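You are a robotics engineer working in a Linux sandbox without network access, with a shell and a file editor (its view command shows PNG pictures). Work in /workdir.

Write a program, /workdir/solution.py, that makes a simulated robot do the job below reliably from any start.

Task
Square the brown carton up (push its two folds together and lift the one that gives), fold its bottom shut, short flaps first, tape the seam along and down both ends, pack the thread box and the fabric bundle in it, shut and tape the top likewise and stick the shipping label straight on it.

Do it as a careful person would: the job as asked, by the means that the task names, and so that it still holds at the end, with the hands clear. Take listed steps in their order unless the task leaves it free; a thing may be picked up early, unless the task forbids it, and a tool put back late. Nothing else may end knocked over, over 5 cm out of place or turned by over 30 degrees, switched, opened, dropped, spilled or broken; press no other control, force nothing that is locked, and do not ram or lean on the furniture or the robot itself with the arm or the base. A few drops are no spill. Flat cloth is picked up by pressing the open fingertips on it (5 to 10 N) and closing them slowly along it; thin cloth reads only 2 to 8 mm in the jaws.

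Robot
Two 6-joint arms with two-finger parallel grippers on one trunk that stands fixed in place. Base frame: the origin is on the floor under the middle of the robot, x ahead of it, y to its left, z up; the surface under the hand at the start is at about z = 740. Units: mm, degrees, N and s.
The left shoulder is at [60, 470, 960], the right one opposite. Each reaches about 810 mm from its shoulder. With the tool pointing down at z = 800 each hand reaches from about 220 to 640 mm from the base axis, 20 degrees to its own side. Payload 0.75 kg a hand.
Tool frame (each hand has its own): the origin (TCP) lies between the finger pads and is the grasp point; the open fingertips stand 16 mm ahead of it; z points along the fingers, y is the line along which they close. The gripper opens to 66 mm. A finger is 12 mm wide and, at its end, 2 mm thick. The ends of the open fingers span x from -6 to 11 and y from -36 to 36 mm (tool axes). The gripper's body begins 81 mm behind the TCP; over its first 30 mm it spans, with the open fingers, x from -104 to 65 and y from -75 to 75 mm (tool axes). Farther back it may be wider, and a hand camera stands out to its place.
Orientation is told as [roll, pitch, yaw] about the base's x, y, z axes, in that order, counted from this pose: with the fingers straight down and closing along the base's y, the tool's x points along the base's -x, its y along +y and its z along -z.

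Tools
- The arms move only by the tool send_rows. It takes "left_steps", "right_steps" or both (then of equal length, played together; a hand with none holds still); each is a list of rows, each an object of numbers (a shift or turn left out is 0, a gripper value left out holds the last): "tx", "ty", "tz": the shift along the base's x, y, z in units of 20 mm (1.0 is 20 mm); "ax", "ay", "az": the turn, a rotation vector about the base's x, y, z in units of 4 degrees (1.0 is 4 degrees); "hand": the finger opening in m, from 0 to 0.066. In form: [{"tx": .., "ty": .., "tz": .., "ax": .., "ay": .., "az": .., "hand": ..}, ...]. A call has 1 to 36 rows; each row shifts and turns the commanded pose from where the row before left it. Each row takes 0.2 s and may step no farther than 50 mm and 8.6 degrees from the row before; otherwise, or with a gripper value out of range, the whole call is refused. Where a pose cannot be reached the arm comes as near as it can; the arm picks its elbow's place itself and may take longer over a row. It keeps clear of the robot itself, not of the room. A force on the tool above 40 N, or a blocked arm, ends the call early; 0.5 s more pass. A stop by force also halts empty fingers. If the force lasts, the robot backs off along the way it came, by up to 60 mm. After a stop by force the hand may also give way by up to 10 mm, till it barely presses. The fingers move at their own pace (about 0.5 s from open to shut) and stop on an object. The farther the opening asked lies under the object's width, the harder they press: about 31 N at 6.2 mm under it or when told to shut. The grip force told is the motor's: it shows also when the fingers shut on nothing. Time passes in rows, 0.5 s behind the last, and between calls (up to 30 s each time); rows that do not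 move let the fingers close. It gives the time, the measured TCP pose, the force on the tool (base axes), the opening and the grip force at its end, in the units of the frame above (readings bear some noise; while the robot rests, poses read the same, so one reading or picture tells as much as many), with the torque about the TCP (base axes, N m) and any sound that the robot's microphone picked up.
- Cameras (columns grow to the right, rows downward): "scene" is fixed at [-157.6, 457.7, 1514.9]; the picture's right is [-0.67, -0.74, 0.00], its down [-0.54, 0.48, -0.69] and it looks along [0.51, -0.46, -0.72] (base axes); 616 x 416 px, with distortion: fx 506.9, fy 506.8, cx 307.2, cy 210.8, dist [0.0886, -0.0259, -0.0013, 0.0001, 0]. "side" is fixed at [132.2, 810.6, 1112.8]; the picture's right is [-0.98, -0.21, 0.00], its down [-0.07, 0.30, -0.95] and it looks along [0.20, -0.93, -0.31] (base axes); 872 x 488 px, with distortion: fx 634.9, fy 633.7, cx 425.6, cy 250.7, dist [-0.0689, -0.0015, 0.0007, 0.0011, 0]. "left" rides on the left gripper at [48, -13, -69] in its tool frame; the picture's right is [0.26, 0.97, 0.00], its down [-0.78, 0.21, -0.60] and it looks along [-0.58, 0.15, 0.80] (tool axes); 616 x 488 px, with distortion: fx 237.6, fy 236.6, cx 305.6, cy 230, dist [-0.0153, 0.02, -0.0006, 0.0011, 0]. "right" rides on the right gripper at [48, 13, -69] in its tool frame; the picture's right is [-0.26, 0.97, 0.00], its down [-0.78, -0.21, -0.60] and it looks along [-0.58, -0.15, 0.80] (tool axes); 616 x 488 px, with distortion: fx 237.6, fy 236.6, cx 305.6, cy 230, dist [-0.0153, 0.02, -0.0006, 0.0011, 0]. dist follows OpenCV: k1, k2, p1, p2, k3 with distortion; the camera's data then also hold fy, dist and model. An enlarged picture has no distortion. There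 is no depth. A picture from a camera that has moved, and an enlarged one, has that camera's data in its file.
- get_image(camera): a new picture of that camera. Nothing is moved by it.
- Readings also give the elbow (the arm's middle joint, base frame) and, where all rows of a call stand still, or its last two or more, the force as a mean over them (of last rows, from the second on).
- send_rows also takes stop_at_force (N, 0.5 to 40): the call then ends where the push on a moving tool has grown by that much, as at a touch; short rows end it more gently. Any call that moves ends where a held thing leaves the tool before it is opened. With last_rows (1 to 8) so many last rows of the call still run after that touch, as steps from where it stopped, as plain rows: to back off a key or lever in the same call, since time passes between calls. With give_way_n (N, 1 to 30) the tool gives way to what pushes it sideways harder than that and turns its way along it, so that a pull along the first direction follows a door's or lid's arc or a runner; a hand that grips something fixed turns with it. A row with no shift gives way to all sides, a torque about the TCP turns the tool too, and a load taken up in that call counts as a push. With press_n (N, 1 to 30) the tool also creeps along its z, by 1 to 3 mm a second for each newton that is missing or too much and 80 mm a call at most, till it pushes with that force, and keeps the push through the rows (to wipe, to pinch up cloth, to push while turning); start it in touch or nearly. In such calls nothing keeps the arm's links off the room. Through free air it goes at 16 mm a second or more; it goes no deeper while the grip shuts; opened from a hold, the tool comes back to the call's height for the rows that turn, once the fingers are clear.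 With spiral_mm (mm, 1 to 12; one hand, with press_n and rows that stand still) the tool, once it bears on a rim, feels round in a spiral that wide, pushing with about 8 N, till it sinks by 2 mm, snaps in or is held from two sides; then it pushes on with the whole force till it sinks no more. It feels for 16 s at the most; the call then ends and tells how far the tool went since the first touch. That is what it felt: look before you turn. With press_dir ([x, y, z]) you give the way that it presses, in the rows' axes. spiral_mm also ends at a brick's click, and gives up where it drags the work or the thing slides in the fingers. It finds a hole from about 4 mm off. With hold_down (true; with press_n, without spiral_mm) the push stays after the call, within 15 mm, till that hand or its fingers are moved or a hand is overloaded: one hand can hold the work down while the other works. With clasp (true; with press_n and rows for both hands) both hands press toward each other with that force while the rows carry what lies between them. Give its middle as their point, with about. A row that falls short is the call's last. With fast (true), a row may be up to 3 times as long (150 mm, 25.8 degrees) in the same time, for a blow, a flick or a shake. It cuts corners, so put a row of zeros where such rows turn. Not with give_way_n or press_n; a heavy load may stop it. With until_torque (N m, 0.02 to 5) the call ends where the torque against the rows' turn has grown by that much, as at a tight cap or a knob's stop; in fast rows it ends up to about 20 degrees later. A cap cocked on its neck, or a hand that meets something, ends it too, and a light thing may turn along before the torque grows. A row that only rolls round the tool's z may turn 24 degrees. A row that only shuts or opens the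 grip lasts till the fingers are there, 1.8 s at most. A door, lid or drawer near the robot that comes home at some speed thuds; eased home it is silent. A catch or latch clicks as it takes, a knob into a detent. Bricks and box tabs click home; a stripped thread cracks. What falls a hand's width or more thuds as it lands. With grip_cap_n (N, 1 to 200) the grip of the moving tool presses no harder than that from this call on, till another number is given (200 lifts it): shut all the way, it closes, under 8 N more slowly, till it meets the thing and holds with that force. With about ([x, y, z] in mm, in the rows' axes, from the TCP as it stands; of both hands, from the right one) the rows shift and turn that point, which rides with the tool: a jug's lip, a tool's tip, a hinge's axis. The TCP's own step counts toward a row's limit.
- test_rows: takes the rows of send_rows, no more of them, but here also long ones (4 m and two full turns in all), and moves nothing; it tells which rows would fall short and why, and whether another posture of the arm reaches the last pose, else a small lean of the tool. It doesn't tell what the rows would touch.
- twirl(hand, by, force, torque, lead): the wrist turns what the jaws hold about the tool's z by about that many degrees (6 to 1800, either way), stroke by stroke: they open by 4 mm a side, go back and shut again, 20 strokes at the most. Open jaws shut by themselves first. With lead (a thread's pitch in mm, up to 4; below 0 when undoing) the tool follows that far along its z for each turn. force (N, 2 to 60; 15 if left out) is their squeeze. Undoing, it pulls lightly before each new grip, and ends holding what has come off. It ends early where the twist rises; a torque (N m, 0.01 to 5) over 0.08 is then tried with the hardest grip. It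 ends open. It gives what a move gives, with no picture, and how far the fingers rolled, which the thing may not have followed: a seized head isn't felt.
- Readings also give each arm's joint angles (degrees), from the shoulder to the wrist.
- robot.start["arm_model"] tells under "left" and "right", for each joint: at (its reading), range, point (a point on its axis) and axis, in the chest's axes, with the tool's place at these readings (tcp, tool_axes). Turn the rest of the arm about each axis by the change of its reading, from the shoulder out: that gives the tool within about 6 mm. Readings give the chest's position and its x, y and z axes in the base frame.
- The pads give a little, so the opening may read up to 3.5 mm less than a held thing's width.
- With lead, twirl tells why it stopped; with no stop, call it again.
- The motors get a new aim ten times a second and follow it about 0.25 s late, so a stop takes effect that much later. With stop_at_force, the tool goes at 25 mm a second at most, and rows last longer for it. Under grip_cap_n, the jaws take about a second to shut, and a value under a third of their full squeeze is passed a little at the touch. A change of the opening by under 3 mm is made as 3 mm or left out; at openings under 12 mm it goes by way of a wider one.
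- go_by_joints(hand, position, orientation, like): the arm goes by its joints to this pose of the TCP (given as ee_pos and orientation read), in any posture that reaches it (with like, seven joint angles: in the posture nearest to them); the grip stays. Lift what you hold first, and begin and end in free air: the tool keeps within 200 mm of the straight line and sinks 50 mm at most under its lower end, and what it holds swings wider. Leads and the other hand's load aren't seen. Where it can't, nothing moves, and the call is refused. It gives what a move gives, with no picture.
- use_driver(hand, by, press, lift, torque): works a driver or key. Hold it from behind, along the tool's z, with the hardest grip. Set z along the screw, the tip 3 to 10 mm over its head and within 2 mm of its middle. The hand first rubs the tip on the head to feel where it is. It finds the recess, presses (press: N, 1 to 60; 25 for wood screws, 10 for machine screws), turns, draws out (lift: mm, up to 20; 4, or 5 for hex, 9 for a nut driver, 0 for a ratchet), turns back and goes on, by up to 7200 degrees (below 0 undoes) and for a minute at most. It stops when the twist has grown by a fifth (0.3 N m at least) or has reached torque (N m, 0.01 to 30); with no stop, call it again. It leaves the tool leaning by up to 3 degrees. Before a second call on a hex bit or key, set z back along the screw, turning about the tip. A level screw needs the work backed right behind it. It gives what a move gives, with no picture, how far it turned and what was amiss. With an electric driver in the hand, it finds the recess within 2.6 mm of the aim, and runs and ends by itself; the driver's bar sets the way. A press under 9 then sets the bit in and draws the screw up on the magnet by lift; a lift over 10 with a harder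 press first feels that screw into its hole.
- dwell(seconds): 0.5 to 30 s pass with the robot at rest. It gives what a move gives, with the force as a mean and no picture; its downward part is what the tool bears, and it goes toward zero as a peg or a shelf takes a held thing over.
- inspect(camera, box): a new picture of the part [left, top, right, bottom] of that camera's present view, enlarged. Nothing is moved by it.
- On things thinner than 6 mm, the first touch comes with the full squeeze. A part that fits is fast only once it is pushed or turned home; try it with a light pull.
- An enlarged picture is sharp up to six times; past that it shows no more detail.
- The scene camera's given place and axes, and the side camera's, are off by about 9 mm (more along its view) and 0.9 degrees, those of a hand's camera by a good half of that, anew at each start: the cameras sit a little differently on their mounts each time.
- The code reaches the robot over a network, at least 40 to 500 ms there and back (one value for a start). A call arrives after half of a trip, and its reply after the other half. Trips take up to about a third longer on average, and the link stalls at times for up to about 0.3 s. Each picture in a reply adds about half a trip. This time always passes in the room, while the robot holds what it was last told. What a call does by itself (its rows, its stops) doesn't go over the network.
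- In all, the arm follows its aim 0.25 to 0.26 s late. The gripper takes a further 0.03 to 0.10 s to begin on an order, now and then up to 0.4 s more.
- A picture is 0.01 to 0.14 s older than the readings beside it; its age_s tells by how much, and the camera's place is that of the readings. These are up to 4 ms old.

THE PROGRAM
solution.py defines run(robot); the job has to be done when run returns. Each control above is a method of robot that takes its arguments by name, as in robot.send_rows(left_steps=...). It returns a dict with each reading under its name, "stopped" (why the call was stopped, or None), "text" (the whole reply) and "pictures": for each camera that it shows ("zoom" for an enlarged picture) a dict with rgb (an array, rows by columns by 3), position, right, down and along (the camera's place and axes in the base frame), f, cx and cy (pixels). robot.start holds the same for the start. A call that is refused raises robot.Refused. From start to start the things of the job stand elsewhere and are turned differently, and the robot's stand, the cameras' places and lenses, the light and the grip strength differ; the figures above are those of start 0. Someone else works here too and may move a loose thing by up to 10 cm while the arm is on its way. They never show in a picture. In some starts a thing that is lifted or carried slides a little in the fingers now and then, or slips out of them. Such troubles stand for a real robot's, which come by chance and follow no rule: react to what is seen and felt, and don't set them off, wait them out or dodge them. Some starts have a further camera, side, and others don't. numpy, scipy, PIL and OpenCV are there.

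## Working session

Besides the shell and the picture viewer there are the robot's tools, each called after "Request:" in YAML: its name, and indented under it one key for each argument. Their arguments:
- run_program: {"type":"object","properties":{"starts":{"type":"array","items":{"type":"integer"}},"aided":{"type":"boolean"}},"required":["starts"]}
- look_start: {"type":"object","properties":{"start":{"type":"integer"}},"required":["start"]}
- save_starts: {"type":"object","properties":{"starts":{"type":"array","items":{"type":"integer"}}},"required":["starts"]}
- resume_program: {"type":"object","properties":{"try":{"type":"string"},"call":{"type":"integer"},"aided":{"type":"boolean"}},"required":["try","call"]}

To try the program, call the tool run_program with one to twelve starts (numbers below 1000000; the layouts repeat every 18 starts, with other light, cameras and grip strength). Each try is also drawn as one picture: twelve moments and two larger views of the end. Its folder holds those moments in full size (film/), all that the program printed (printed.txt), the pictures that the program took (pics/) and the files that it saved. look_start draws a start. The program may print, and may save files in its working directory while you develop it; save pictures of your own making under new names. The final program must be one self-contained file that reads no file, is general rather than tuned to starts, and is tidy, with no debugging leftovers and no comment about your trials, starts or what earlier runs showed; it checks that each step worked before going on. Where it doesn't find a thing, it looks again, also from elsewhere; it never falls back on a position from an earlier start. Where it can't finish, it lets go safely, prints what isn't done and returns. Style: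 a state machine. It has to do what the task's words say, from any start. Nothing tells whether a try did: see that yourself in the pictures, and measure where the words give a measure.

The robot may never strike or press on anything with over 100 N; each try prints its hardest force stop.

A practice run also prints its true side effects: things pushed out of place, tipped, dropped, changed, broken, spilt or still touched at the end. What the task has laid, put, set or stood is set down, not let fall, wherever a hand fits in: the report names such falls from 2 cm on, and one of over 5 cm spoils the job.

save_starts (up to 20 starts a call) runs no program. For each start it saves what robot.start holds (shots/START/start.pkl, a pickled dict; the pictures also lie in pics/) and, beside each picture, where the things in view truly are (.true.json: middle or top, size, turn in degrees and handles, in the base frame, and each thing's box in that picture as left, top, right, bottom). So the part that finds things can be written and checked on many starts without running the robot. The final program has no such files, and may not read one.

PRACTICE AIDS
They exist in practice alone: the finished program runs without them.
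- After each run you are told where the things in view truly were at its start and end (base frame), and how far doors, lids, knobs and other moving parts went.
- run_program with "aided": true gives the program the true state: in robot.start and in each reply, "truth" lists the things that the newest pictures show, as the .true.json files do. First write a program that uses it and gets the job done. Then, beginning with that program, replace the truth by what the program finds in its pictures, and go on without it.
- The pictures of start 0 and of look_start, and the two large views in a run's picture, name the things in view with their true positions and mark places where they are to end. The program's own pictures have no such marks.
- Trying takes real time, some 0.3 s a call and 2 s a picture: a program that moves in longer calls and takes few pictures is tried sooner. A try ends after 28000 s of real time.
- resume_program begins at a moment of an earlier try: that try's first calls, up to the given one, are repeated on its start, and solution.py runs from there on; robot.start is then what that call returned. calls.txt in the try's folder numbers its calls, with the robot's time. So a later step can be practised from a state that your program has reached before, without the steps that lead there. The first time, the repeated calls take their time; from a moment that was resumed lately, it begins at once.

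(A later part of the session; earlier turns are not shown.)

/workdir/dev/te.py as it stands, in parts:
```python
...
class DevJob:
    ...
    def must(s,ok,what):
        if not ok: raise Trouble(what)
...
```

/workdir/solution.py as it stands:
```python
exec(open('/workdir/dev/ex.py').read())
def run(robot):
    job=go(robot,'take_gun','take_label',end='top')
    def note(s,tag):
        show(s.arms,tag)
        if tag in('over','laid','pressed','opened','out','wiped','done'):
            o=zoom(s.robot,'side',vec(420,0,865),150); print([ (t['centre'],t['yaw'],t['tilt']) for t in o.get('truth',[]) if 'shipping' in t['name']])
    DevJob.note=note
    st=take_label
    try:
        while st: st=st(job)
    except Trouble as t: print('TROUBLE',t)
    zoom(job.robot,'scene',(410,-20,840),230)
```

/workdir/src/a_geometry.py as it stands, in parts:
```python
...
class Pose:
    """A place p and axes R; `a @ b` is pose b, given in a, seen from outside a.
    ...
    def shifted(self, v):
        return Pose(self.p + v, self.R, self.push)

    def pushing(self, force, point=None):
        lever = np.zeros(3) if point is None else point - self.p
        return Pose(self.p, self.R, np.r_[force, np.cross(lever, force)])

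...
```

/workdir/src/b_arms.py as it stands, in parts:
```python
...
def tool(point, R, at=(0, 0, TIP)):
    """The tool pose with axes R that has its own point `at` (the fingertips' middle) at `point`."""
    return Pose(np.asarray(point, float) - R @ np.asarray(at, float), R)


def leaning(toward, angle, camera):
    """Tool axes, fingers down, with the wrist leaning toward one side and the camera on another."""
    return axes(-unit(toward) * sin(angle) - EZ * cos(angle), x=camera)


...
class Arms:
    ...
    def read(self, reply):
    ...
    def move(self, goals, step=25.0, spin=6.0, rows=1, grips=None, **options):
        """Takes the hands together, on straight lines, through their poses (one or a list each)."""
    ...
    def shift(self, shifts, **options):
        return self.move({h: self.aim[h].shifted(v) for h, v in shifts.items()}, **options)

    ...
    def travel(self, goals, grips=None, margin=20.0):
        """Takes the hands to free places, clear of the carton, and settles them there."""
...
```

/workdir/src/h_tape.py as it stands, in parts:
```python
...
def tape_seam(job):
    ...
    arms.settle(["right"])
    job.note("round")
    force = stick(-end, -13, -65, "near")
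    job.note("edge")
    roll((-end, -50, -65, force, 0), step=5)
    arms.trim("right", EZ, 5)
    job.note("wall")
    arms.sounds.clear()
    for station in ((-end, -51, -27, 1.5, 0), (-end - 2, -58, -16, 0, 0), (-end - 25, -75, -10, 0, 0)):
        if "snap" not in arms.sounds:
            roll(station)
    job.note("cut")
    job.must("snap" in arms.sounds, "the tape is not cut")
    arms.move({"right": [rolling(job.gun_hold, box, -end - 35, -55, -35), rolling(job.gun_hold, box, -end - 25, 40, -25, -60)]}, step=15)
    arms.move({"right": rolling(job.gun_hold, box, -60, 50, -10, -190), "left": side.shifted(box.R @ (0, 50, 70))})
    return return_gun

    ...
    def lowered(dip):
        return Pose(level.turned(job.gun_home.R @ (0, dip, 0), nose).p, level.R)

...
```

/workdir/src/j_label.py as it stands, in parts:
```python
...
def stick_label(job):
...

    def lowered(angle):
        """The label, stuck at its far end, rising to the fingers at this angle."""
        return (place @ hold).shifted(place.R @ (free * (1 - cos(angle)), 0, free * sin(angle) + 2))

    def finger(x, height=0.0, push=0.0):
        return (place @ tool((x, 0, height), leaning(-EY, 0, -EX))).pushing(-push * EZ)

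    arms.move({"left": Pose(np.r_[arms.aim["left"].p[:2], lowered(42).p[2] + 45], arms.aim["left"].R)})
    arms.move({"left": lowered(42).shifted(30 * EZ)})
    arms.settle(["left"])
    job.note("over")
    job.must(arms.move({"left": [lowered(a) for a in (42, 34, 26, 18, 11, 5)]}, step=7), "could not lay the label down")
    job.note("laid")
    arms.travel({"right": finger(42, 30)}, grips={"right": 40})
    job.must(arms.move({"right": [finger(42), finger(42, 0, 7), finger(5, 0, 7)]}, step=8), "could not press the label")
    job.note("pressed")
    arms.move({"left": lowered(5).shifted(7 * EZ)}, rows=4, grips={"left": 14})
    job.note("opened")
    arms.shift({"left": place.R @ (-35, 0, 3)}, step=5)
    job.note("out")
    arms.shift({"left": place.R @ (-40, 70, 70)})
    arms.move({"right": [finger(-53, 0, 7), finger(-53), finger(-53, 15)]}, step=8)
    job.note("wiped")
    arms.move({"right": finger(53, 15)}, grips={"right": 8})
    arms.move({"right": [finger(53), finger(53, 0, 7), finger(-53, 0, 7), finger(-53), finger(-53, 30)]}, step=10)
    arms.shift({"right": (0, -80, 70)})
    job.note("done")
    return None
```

View /tmp/a.png

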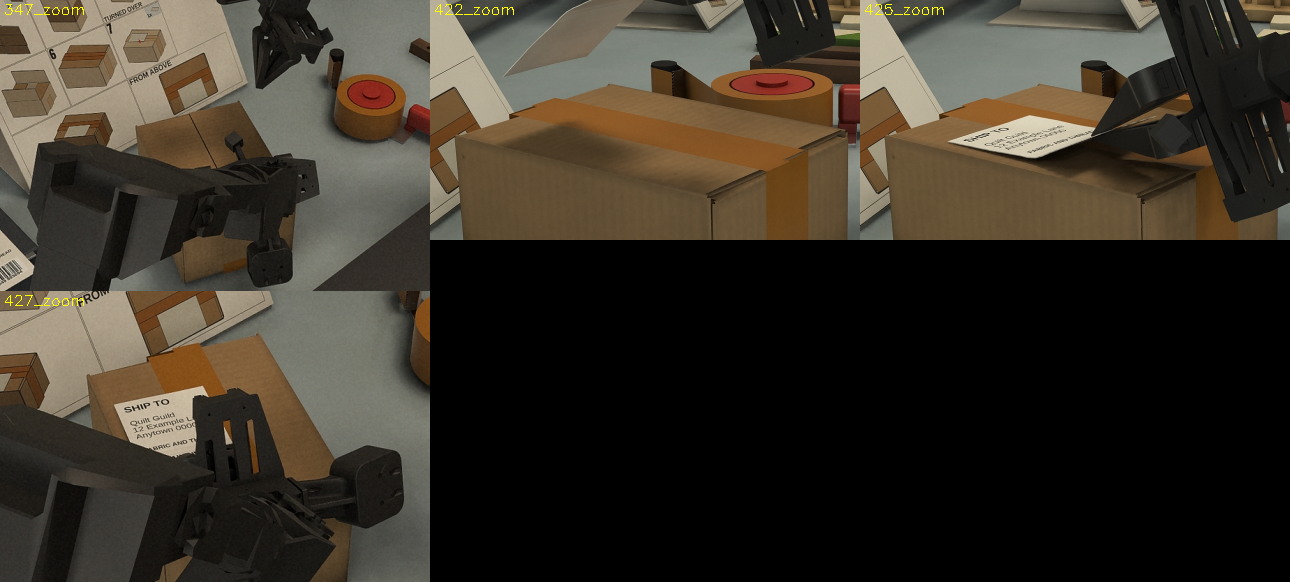

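```bash
cd /workdir
python3 - <<'EOF'
s=open('src/h_tape.py').read()
s=s.replace('((-end, -51, -27, 1.5, 0), (-end - 2, -58, -16, 0, 0), (-end - 25, -75, -10, 0, 0))','((-end, -50, -55, 0, 0), (-end - 1, -52, -26, 0, 0), (-end, -56, -16, 1, 0), (-end - 25, -75, -10, 0, 0))')
open('src/h_tape.py','w').write(s)
s=open('src/j_label.py').read()
old=s[s.index('    def finger('):s.index('    arms.move({"left": Pose(np.r_')]
s=s.replace(old,'''    def finger(x, y=0.0, height=0.0, push=0.0):
        return (place @ tool((x, y, height), leaning(-EY, 28, -EY))).pushing(-push * EZ)

''')
old=s[s.index('    arms.travel({"right": finger(42, 30)}'):s.index('    arms.move({"left": lowered(5).shifted(7')]
s=s.replace(old,'''    arms.travel({"right": finger(45, 0, 30)}, grips={"right": 0})
    job.must(arms.move({"right": [finger(45), finger(45, push=7), finger(0, push=7)]}, step=8), "could not press the label")
    job.note("pressed")
''')
old=s[s.index('    arms.move({"right": [finger(-53, 0, 7)'):s.index('    arms.shift({"right": (0, -80, 70)})')]
s=s.replace(old,'''    strokes = [finger(-52, push=7), finger(-52, 0, 14)]
    for x, y in ((-52, 26), (-52, -26), (52, -26), (52, 26)):
        strokes += [finger(0, y / 3, 14), finger(0, y / 3, push=7), finger(x / 4, y, push=7), finger(x, y, push=7), finger(x, y, 14)]
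    job.must(arms.move({"right": strokes}, step=14), "could not wipe the label on")
    job.note("wiped")
''')
open('src/j_label.py','w').write(s)
EOF
for r in 023 025 026 028; do echo "=== $r"; cat runs/${r}_start0/solution.py; cat runs/${r}_start0/log.txt | cut -c1-170 | head -42; done
```

```text
=== 023
exec(open('/workdir/dev/ex.py').read())
def lean(h,t,x): return axes((0,-SIDE[h]*sin(t),-cos(t)),x=x)
def down(A,g,grips):
    A.swing({h:p.shifted((0,0,50)) for h,p in g.items()},grips=grips)
    g={h:p.shifted((0,0,-45)) for h,p in g.items()}; A.move(g,step=14); A.settle(g)
    A.shift({h:(0,0,-17+g[h].p[2]-A.at[h].p[2]) for h in g},step=5)
def run(robot):
    log(); robot=Rec(robot); A=Arms(robot)
    T=truth(A); LOW=(2.5,-33,TIP)
    c=T['brown carton']['centre']; X=c[0]; yL=c[1]+107; yR=c[1]-257
    down(A,{'left':tool((X,yL+18,800),lean('left',18,-EY)),'right':tool((X,yR-18,800),lean('right',3,EY))},{'left':56,'right':56})
    A.shift({'left':(0,-26,4),'right':(0,12,5)},step=5); show(A,'in')
    A.shift({'right':(0,0,0)},rows=6,press_n=14,press_dir=[0,1,0],hold_down=True)
    for f,dz in[(14,30),(18,0),(18,12)]: A.shift({'right':(0,0,dz)},rows=7,press_n=f,press_dir=[0,1,0],hold_down=True)
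    show(A,'snap'); T=truth(A); A.aim['right']=A.aim['right'].shifted((0,22,0))
    yB=T['brown carton']['centre'][1]-105
    def R(t): return vec(X,yB-150*cos(t),743.5+150*sin(t))
    t0=wall(T)
    if t0<6: return
    off=vec(0,-6,6)
    A.move({'right':[Pose(R(t)+off+(0,0,8),A.aim['right'].R) for t in np.arange(t0+15,71,5)]},step=14); show(A,'70'); T=truth(A)
    A.move({'right':[Pose(R(t)+off+(0,-12,0),A.aim['right'].R) for t in np.arange(60,14,-5)]},step=20); A.shift({'right':(0,-10,60)}); show(A); T=truth(A,'rest')
    A.aim['right'].p[:2]=A.at['right'].p[:2]
    for tmax in(110,125,140):
        c=T['brown carton']['centre']; X=c[0]; yL=c[1]+107; yB=c[1]-105; t0=wall(T)
        if t0>85 or t0<12: break
        if tmax>110:
            down(A,{'left':tool((X,yL+14,800),lean('left',20,-EY))},{'left':56}); A.shift({'left':(0,-14,4)},step=5)
        def vee(t,tau,s):
            Rt=lean('right',tau,-EX); corner=R(t)+3.5*vec(0,-sin(t),-cos(t))
            return tool(corner+s*(Rt[:,2] if t<90-tau else vec(0,cos(t),-sin(t))),Rt,LOW)
        p=vee(t0,28,12); A.swing({'right':p.shifted((0,-22,50))},grips={'right':66}); A.move({'right':p.shifted((0,-18,-5))},step=15); show(A,'under')
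        A.move({'right':[vee(t,28,12).shifted((0,0,6)) for t in np.linspace(t0,72,8)]},step=14); show(A,'72'); T=truth(A)
        if wall(T)<55: zoom(robot,'scene',(X,-40,830),400); return
        A.move({'right':vee(73,28,34).shifted((0,0,-20))},step=8); show(A,'clamp'); truth(A)
        A.shift({'left':(0,30,30)}); A.shift({'left':(0,60,110)}); truth(A,'left gone')
        ts=np.arange(78,tmax+1,4.); tau=np.interp(ts,[78,130],[28,16])
        A.move({'right':[vee(t,a,68*sin(a)/sin(t)+2).shifted((0,0,-18)) for t,a in zip(ts,tau)]},step=12); show(A,f'to {tmax}'); truth(A)
        zoom(robot,'scene',(X,-40,830),400)
        A.shift({'right':(0,-40,50)},step=10); A.shift({'right':(0,-90,50)},step=20); T=truth(A,'rest')
   T  C[345.0, 10.0, 742.0] yaw-90.0 tilt0 bwK=178 bbfK=0 btfK=0 ltf=0 fbf=0 lw=2 ftf=0 lbf=0
in#6 | l tip 346 117 740 lead -1 -8 -6 F -8 13 8 g56 | r tip 342 -262 741 lead 2 8 -6 F -7 -11 4 g56  
snap#10 | l tip 347 119 739 lead -2 -10 -6 F -6 16 14 g56 | r tip 339 -257 761 lead 5 2 15 F -3 -28 -7 g56  
   T  C[345.0, 6.0, 742.0] yaw-91.0 tilt0 lw=9 bwK=171 lbf=0 ltf=0 rbf=-0 btfK=0 bbfK=0 fbf=0 ftf=0
70#12 | l tip 347 119 740 lead -2 -10 -6 F -3 13 11 g56 | r tip 344 -157 884 lead 1 0 -2 F -8 -12 -1 g56  
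   T  C[347.0, 2.0, 744.0] yaw-90.0 tilt1 lw=73 rw=73 lbf=0 ltf=0 bwK=107 rbf=-0 bbfK=0 btfK=0 fbf=0 ftf=0
#15 | l tip 346 116 740 lead -1 -7 -6 F -2 9 7 g56 | r tip 337 -267 826 lead 8 -4 7 F -3 0 -7 g56  
   T rest C[345.0, 1.0, 742.0] yaw-90.0 tilt0 lw=20 lbf=0 ltf=0 bwK=160 rbf=-0 fbf=0 ftf=0 bbfK=0 btfK=0
under#18 | l tip 345 114 740 lead -1 -5 -6 F -1 7 7 g56 | r tip 356 -226 801 lead -8 -3 -9 F 3 0 5 g66  
72#19 | l tip 345 114 740 lead -1 -5 -6 F -1 7 9 g56 | r tip 353 -122 896 lead -5 1 -1 F -10 -10 -2 g66  
   T  C[343.0, 1.0, 767.0] yaw-91.0 tilt14 rw=48 bwK=132 lw=48 btfK=0 rbf=-0 lbf=0 ltf=0 bbfK=0 fbf=0 ftf=0
=== 025
exec(open('/workdir/dev/ex.py').read())
def lean(h,t,x): return axes((0,-SIDE[h]*sin(t),-cos(t)),x=x)
def run(robot):
    log(); robot=Rec(robot); A=Arms(robot)
    T=truth(A); X=345.; yB=T['brown carton']['centre'][1]-105; t0=wall(T)
    A.aim['left']=A.aim['left'].shifted((0,-6,-5))
    A.move({'left':A.aim['left'].turned((-18,0,0),A.aim['left']((6,0,TIP)))},spin=3); show(A,'left 36')
    tau=20; Rt=lean('right',tau,-EX); UP=(2.5,33,TIP)
    def vee(t):
        corner=vec(X,yB-150*cos(t)-3.5*sin(t),743.5+150*sin(t)+3.5)
        b=66/cos(tau) if t<90-tau else 66*cos(tau)+66*sin(tau)*cos(t)/sin(t)
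        return tool(corner+(0,b,0),Rt,UP)
    p=vee(t0); A.swing({'right':p.shifted((0,-22,50))},grips={'right':66}); A.move({'right':p.shifted((0,-20,6))},step=15); show(A,'under')
    A.move({'right':[vee(t).shifted((0,0,4)) for t in np.linspace(t0,60,6)]},step=14); show(A,'60'); T=truth(A)
    if wall(T)<45: zoom(robot,'scene',(X,-40,830),400); return
    A.move({'right':[vee(t).shifted((0,0,-b)) for t,b in[(70,3),(78,10),(85,18)]]},step=8); show(A,'85'); truth(A)
    A.shift({'left':(0,30,25)},step=10); A.shift({'left':(0,70,130)}); T=truth(A,'left gone')
    if wall(T)<60: return
    for ts in[[(95,18),(105,15),(110,12)],[(118,9),(125,6)],[(132,3),(140,0)]]:
        A.move({'right':[vee(t).shifted((0,0,-b)) for t,b in ts]},step=8); show(A,f'to {ts[-1]}',['right']); truth(A)
    zoom(robot,'scene',(X,-40,830),400)
    A.move({'right':[vee(t).shifted((0,-6,12)) for t in (130,120,110,100,90,80)]},step=12); truth(A)
    A.shift({'right':(0,-40,50)},step=20); T=truth(A,'rest')
    A.grip({'right':56},rows=20); truth(A,'later')
   T  C[345.0, 1.0, 742.0] yaw-90.0 tilt0 lw=20 lbf=0 ltf=0 bwK=160 rbf=-0 fbf=0 ftf=0 bbfK=0 btfK=0
left 36#2 | l tip 345 107 741 lead 0 2 -8 F 0 0 6 g56 | r tip 338 -267 827 lead -1 0 -1 F -1 0 -7 g56  
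under#4 | l tip 345 107 741 lead 0 2 -8 F 0 -1 7 g56 | r tip 355 -224 807 lead -8 -3 -14 F 3 1 5 g66  
60#5 | l tip 348 112 740 lead -2 -3 -7 F -2 11 16 g56 | r tip 358 -150 885 lead -11 7 -15 F -9 -16 12 g66  
   T  C[347.0, -2.0, 742.0] yaw-90.0 tilt0 lw=61 bwK=119 rw=61 ltf=0 btfK=0 lbf=0 bbfK=0 rbf=-0 ftf=0 fbf=0
85#7 | l tip 351 113 741 lead -5 -4 -7 F 1 9 11 g56 | r tip 357 -81 907 lead -10 -6 -39 F -9 -12 25 g65  
   T  C[347.0, -2.0, 742.0] yaw-90.0 tilt0 lw=90 bwK=90 ltf=0 rw=90 lbf=0 btfK=0 bbfK=0 rbf=-0 ftf=0 fbf=0
   T left gone C[347.0, -2.0, 742.0] yaw-90.0 tilt0 bwK=90 rw=90 btfK=0 bbfK=0 lw=90 rbf=-0 lbf=0 ltf=0 ftf=0 fbf=0
to (110, 12)#12 | r tip 356 -23 897 lead -9 -9 -32 F -6 -5 14 g64  
   T  C[347.0, -2.0, 742.0] yaw-90.0 tilt0 bwK=68 rw=112 btfK=0 lw=112 bbfK=0 lbf=0 rbf=-0 ltf=0 ftf=0 fbf=0
to (125, 6)#14 | r tip 353 -7 860 lead -6 1 -7 F -10 -14 1 g66  
   T  C[343.0, -23.0, 742.0] yaw-89.0 tilt0 bwK=48 btfK=0 lw=132 bbfK=0 rbf=-0 ltf=0 ftf=0 lbf=0 fbf=0
to (140, 0)#16 | r tip 356 13 853 lead -9 1 -21 F -9 -16 14 g66  
   T  C[346.0, -7.0, 742.0] yaw-89.0 tilt0 bwK=45 lw=135 btfK=0 rbf=-0 bbfK=0 lbf=0 ltf=0 ftf=0 fbf=0
   T  C[346.0, -2.0, 742.0] yaw-89.0 tilt0 bwK=97 rw=83 rtf=0 btfK=0 rbf=-0 bbfK=0 lw=83 ltf=0 lbf=0 ftf=0 fbf=0
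   T rest C[346.0, -2.0, 742.0] yaw-89.0 tilt0 bwK=98 rw=82 lw=82 btfK=0 rtf=0 ltf=0 lbf=0 bbfK=0 rbf=-0 ftf=0
   T later C[346.0, -2.0, 742.0] yaw-89.0 tilt0 bwK=98 rw=82 lw=82 btfK=0 rtf=0 ltf=0 lbf=0 bbfK=0 rbf=-0 ftf=0
=== 026
exec(open('/workdir/dev/ex.py').read())
def clasp(c,yaw,half,beta,az):
    out={}
    for h in HANDS:
        n=rz(yaw)@vec(0,-SIDE[h],0); d=rz(yaw)@ry(az)@vec(0,0,-1)
        out[h]=tool(c-n*half,axes(cos(beta)*n+sin(beta)*d,x=n),(9,0,TIP))
    return out
def carry(A,c,yaw,half,moves,az=0,beta=45,sq=10):
    g=clasp(c,yaw,half+35,beta,az)
    A.swing({h:p.shifted((0,0,90)) for h,p in g.items()},grips={'left':66,'right':66}); A.move(g); A.settle(g); show(A,'beside')
    n={h:rz(yaw)@vec(0,-SIDE[h],0) for h in HANDS}
    A.shift({h:n[h]*(35+sq) for h in HANDS},step=5); show(A,'clasped')
    B=Pose(c); rel={h:B.inv()@A.aim[h] for h in HANDS}
    print('ease',[[int(ease(h,m@rel[h])) for m in moves] for h in HANDS])
    k=len(moves)//2
    for part in(moves[:k],moves[k:]):
        ok=A.move({h:[m@rel[h] for m in part] for h in HANDS},step=12,spin=4); show(A,'carried'); tb(A,'',('side',))
        if not ok: return False
    A.shift({h:-moves[-1].R@n[h]*45 for h in HANDS},step=6); A.shift({h:(0,0,100) for h in HANDS}); return True
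def run(robot):
    log(); robot=Rec(robot); A=Arms(robot)
    T=tb(A,'start'); X=347.; yB=-107
    Rt=lean('right',20,-EX); UP=(2.5,33,TIP)
    def vee(t): return tool(vec(X,yB-150*cos(t)-3.5*sin(t)+66*cos(20)+66*sin(20)*cos(t)/sin(t),747+150*sin(t)),Rt,UP)
    p=vee(82); A.swing({'right':p.shifted((0,-15,60))}); A.move({'right':p.shifted((0,-12,14))}); A.settle({'right':p.shifted((0,-12,14))})
    A.move({'right':[vee(t).shifted((0,0,-b)) for t,b in[(82,14),(92,16),(105,12),(115,8),(125,6),(135,6),(143,6)]]},step=8); show(A,'143',['right']); T=tb(A,'',('side',))
    A.move({'right':[vee(t).shifted((0,-6,12)) for t in (130,120,110,100,90,80)]},step=12)
    A.shift({'right':(0,-40,50)},step=20); T=tb(A,'rest'); c=T['B'].p
    def m(s):
        a=90*s; p=c+(vec(410,0,0)-c)*s; p[2]=740+126.5*sin(a)+78.5*cos(a)+(12 if 0<s<1 else 0); return Pose(p,ry(a))
    moves=[Pose(c+(0,0,20))]+[m(s) for s in np.arange(1,12)/12]+[m(1).shifted((0,0,12)),m(1).shifted((0,0,-3))]
    if not carry(A,c,0,108.5,moves,az=-45): return
    tb(A,'stood')
   T start c 346 -12 818 x -3 100 0 z 100 3 0 kw=98 lw=82 rw=82
143#6 | r tip 349 7 841 lead 1 5 -21 F -10 -16 14 g66  
   T  c 346 52 796 x -2 100 -1 z 100 2 0 kw=45 lw=135
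   T rest c 346 -10 818 x -2 100 0 z 100 2 0 kw=93 lw=87 rw=87
beside#15 | l tip 350 141 812 lead -1 -3 -9 F -4 5 5 g66 | r tip 351 -159 814 lead 5 4 -11 F -7 -4 6 g66  
clasped#16 | l tip 354 105 808 lead -5 -12 -5 F -4 12 5 g66 | r tip 356 -123 809 lead 0 13 -6 F -5 -13 6 g66  
ease [[0, 13, 13, 12, 17, 24, 32, 40, 46, 42, 38, 33, 28, 27], [8, 20, 18, 17, 20, 26, 33, 40, 45, 42, 38, 33, 28, 26]]
carried#17 | l tip 369 101 891 lead 0 -3 -7 F -10 8 1 g66 | r tip 370 -109 888 lead 4 4 -9 F -11 -7 1 g66  
   T  c 344 16 836 x 0 98 -18 z 100 0 0 kw=115 lw=65 rw=65
carried#19 | l tip 395 91 900 lead 0 12 -38 F -11 0 23 g64 | r tip 390 -105 862 lead 5 4 -8 F -10 -6 4 g66  
   T  c 339 26 843 x 14 96 -23 z 98 -16 -9 ktf=2 kw=127 ftf=5 lw=53 rw=53
   T stood c 332 45 818 x 14 99 0 z 99 -14 0 kw=95 lw=85 rw=85
=== 028
exec(open('/workdir/dev/ex.py').read())
def run(robot):
    log(); robot=Rec(robot); A=Arms(robot)
    T=tb(A,'start'); c=T['B'].p
    R=axes((cos(30),0,-sin(30)),x=(0,0,-1))
    g={h:Pose(c+(-103,SIDE[h]*106.7,39),R).turned((0,0,-SIDE[h]*12),c+(-46,SIDE[h]*105,0)) for h in HANDS}
    print([ease(h,g[h]) for h in HANDS])
    A.swing({h:p.shifted((-55,0,110)) for h,p in g.items()},grips={'left':50,'right':50})
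    pre={h:p.shifted(-55*R[:,2]-(0,SIDE[h]*6,0)) for h,p in g.items()}; A.move(pre); A.settle(pre); show(A,'before')
    if not A.shift({h:55*R[:,2] for h in HANDS},step=10): return show(A)
    A.settle(g); A.grip({'left':0,'right':0},rows=5); show(A,'pinched'); tb(A,'',('side',))
    B=Pose(c); rel={h:B.inv()@A.aim[h] for h in HANDS}
    def m(s):
        a=90*s; p=c+(vec(340,-15,0)-c)*s; p[2]=740+126.5*sin(a)+78.5*cos(a)+(14 if 0<s<1 else 0); return Pose(p,ry(a))
    moves=[Pose(c+(0,0,20))]+[m(s) for s in np.arange(1,12)/12]+[m(1).shifted((0,0,14)),m(1).shifted((0,0,0))]
    print('ease',[[int(ease(h,m@rel[h])) for m in moves] for h in HANDS])
    for part in(moves[:6],moves[6:-1],moves[-1:]):
        ok=A.move({h:[m@rel[h] for m in part] for h in HANDS},step=14,spin=4); show(A,'carried'); tb(A,'')
        if not ok: return
    A.grip({'left':40,'right':40}); A.shift({h:(0,SIDE[h]*10,45) for h in HANDS}); T=tb(A,'stood'); c=T['B'].p
    if abs(T['B'].R[2,2])<0.98: return
    zh=c[2]+46.5
    def f(h,a,r=58): return tool((c[0],c[1]+SIDE[h]*(105-r*sin(a)+3.5*cos(a)),zh+r*cos(a)+3.5*sin(a)),lean(h,25,(0,-SIDE[h],0)),(6,0,TIP))
    g={h:f(h,0).shifted((0,SIDE[h]*35,0)) for h in HANDS}
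    A.swing({h:p.shifted((0,0,70)) for h,p in g.items()},grips={'left':30,'right':30}); A.move(g); A.settle(g)
    for top in(90,120,140):
        A.move({h:[f(h,a) for a in np.arange(0 if top==90 else 50,top+1,10)] for h in HANDS},step=10); show(A,f'fold {top}'); tb(A,'')
        zoom(robot,'scene',c+(0,0,50),400)
        A.move({h:[f(h,a) for a in np.arange(top,20,-20)] for h in HANDS},step=14); tb(A,'rest')
   T start c 346 -10 818 x -2 100 0 z 100 2 0 kw=93 lw=87 rw=87
[31.501371329465684, 28.884053025871424]
before#6 | l tip 211 101 875 lead -4 -3 -6 F 2 7 2 g50 | r tip 210 -119 875 lead 2 6 -10 F 1 -9 1 g50  
pinched#11 | l tip 258 105 848 lead -2 0 -8 F 2 0 1 g2 | r tip 258 -126 850 lead 2 4 -4 F 2 5 -1 g2  
   T  c 349 -10 820 x 0 100 0 z 100 0 0 kw=91 lbf=-13 lw=89 rbf=-11 rw=89
ease [[32, 45, 41, 40, 42, 46, 52, 58, 50, 43, 36, 28, 21, 24], [32, 42, 38, 38, 41, 46, 52, 57, 50, 42, 35, 28, 22, 24]]
carried#13 | l tip 284 102 961 lead 1 2 3 F -2 -1 -5 g2 | r tip 288 -127 967 lead 4 2 0 F -1 0 -6 g2  
   T  c 340 -15 883 x 0 100 -4 z 78 -3 -63 kw=93 lbf=-11 lw=87 rbf=-12 rw=87
carried#16 | l tip 362 100 975 lead 0 0 -4 F -15 11 -4 g2 | r tip 364 -129 973 lead 3 1 -8 F -15 -10 -7 g2  
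   T  c 332 -16 882 x -1 100 -2 z -1 -2 -100 kw=92 lbf=-11 lw=88 rbf=-11 rw=88
carried#19 | l tip 363 100 965 lead -2 0 -8 F 2 -1 4 g2 | r tip 366 -128 965 lead 1 1 -13 F 4 4 5 g2  
   T  c 334 -16 872 x -1 100 -3 z -1 -3 -100 kw=92 lbf=-10 lw=88 rbf=-11 rw=88
   T stood c 338 -16 866 x -3 100 0 z 0 0 -100 kw=92 lw=88 rw=88
fold 90#29 | l tip 343 38 926 lead -5 -2 -13 F 2 0 9 g30 | r tip 339 -71 930 lead -1 2 -17 F 2 1 8 g30  
   T  c 339 -16 866 x -4 100 0 z 0 0 -100 kw=92 lbf=77 lw=88 rbf=74 rw=88
   T rest c 338 -16 866 x -3 100 0 z 0 0 -100 kw=93 lbf=40 lw=87 rbf=38 rw=87
fold 120#37 | l tip 345 37 911 lead -6 5 -27 F 5 -6 21 g31 | r tip 340 -71 917 lead -2 -4 -33 F 8 6 28 g30  
   T  c 343 -16 866 x -4 100 0 z 0 0 -100 ktf=4 kw=93 fbf=-2 lbf=95 lw=87 rbf=89 rw=87
   T rest c 339 -16 866 x -3 100 0 z 0 0 -100 kw=93 lbf=51 lw=87 rbf=48 rw=87
fold 140#45 | l tip 345 39 899 lead 0 0 0 F -2 0 -6 g30 | r tip 340 -72 920 lead 0 0 0 F -8 -7 0 g30 stopped in row 20 (right hand): the force on the tool passed its limi
   T  c 344 -16 866 x -3 100 0 z 0 0 -100 ktf=3 kw=92 lbf=110 lw=88 rbf=86 rw=88
   T rest c 341 -16 866 x -3 100 0 z 0 0 -100 kw=92 lbf=63 lw=88 rbf=53 rw=88
```

```bash
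cd /workdir; ls; wc -l src/*.py dev/*.py
```

```text
dev
pics
runs
shots
solution.py
src
start0
tl.py
  133 src/a_geometry.py
  280 src/b_arms.py
   22 src/c_things.py
  121 src/g_shut.py
  162 src/h_tape.py
  112 src/i_pack.py
   80 src/j_label.py
   71 dev/ex.py
   74 dev/fit0.py
   35 dev/fit1.py
   16 dev/fr.py
   23 dev/gx.py
   37 dev/hand.py
   36 dev/kin.py
   18 dev/mont.py
   15 dev/obst.py
   74 dev/te.py
  138 dev/xl.py
 1447 total
```

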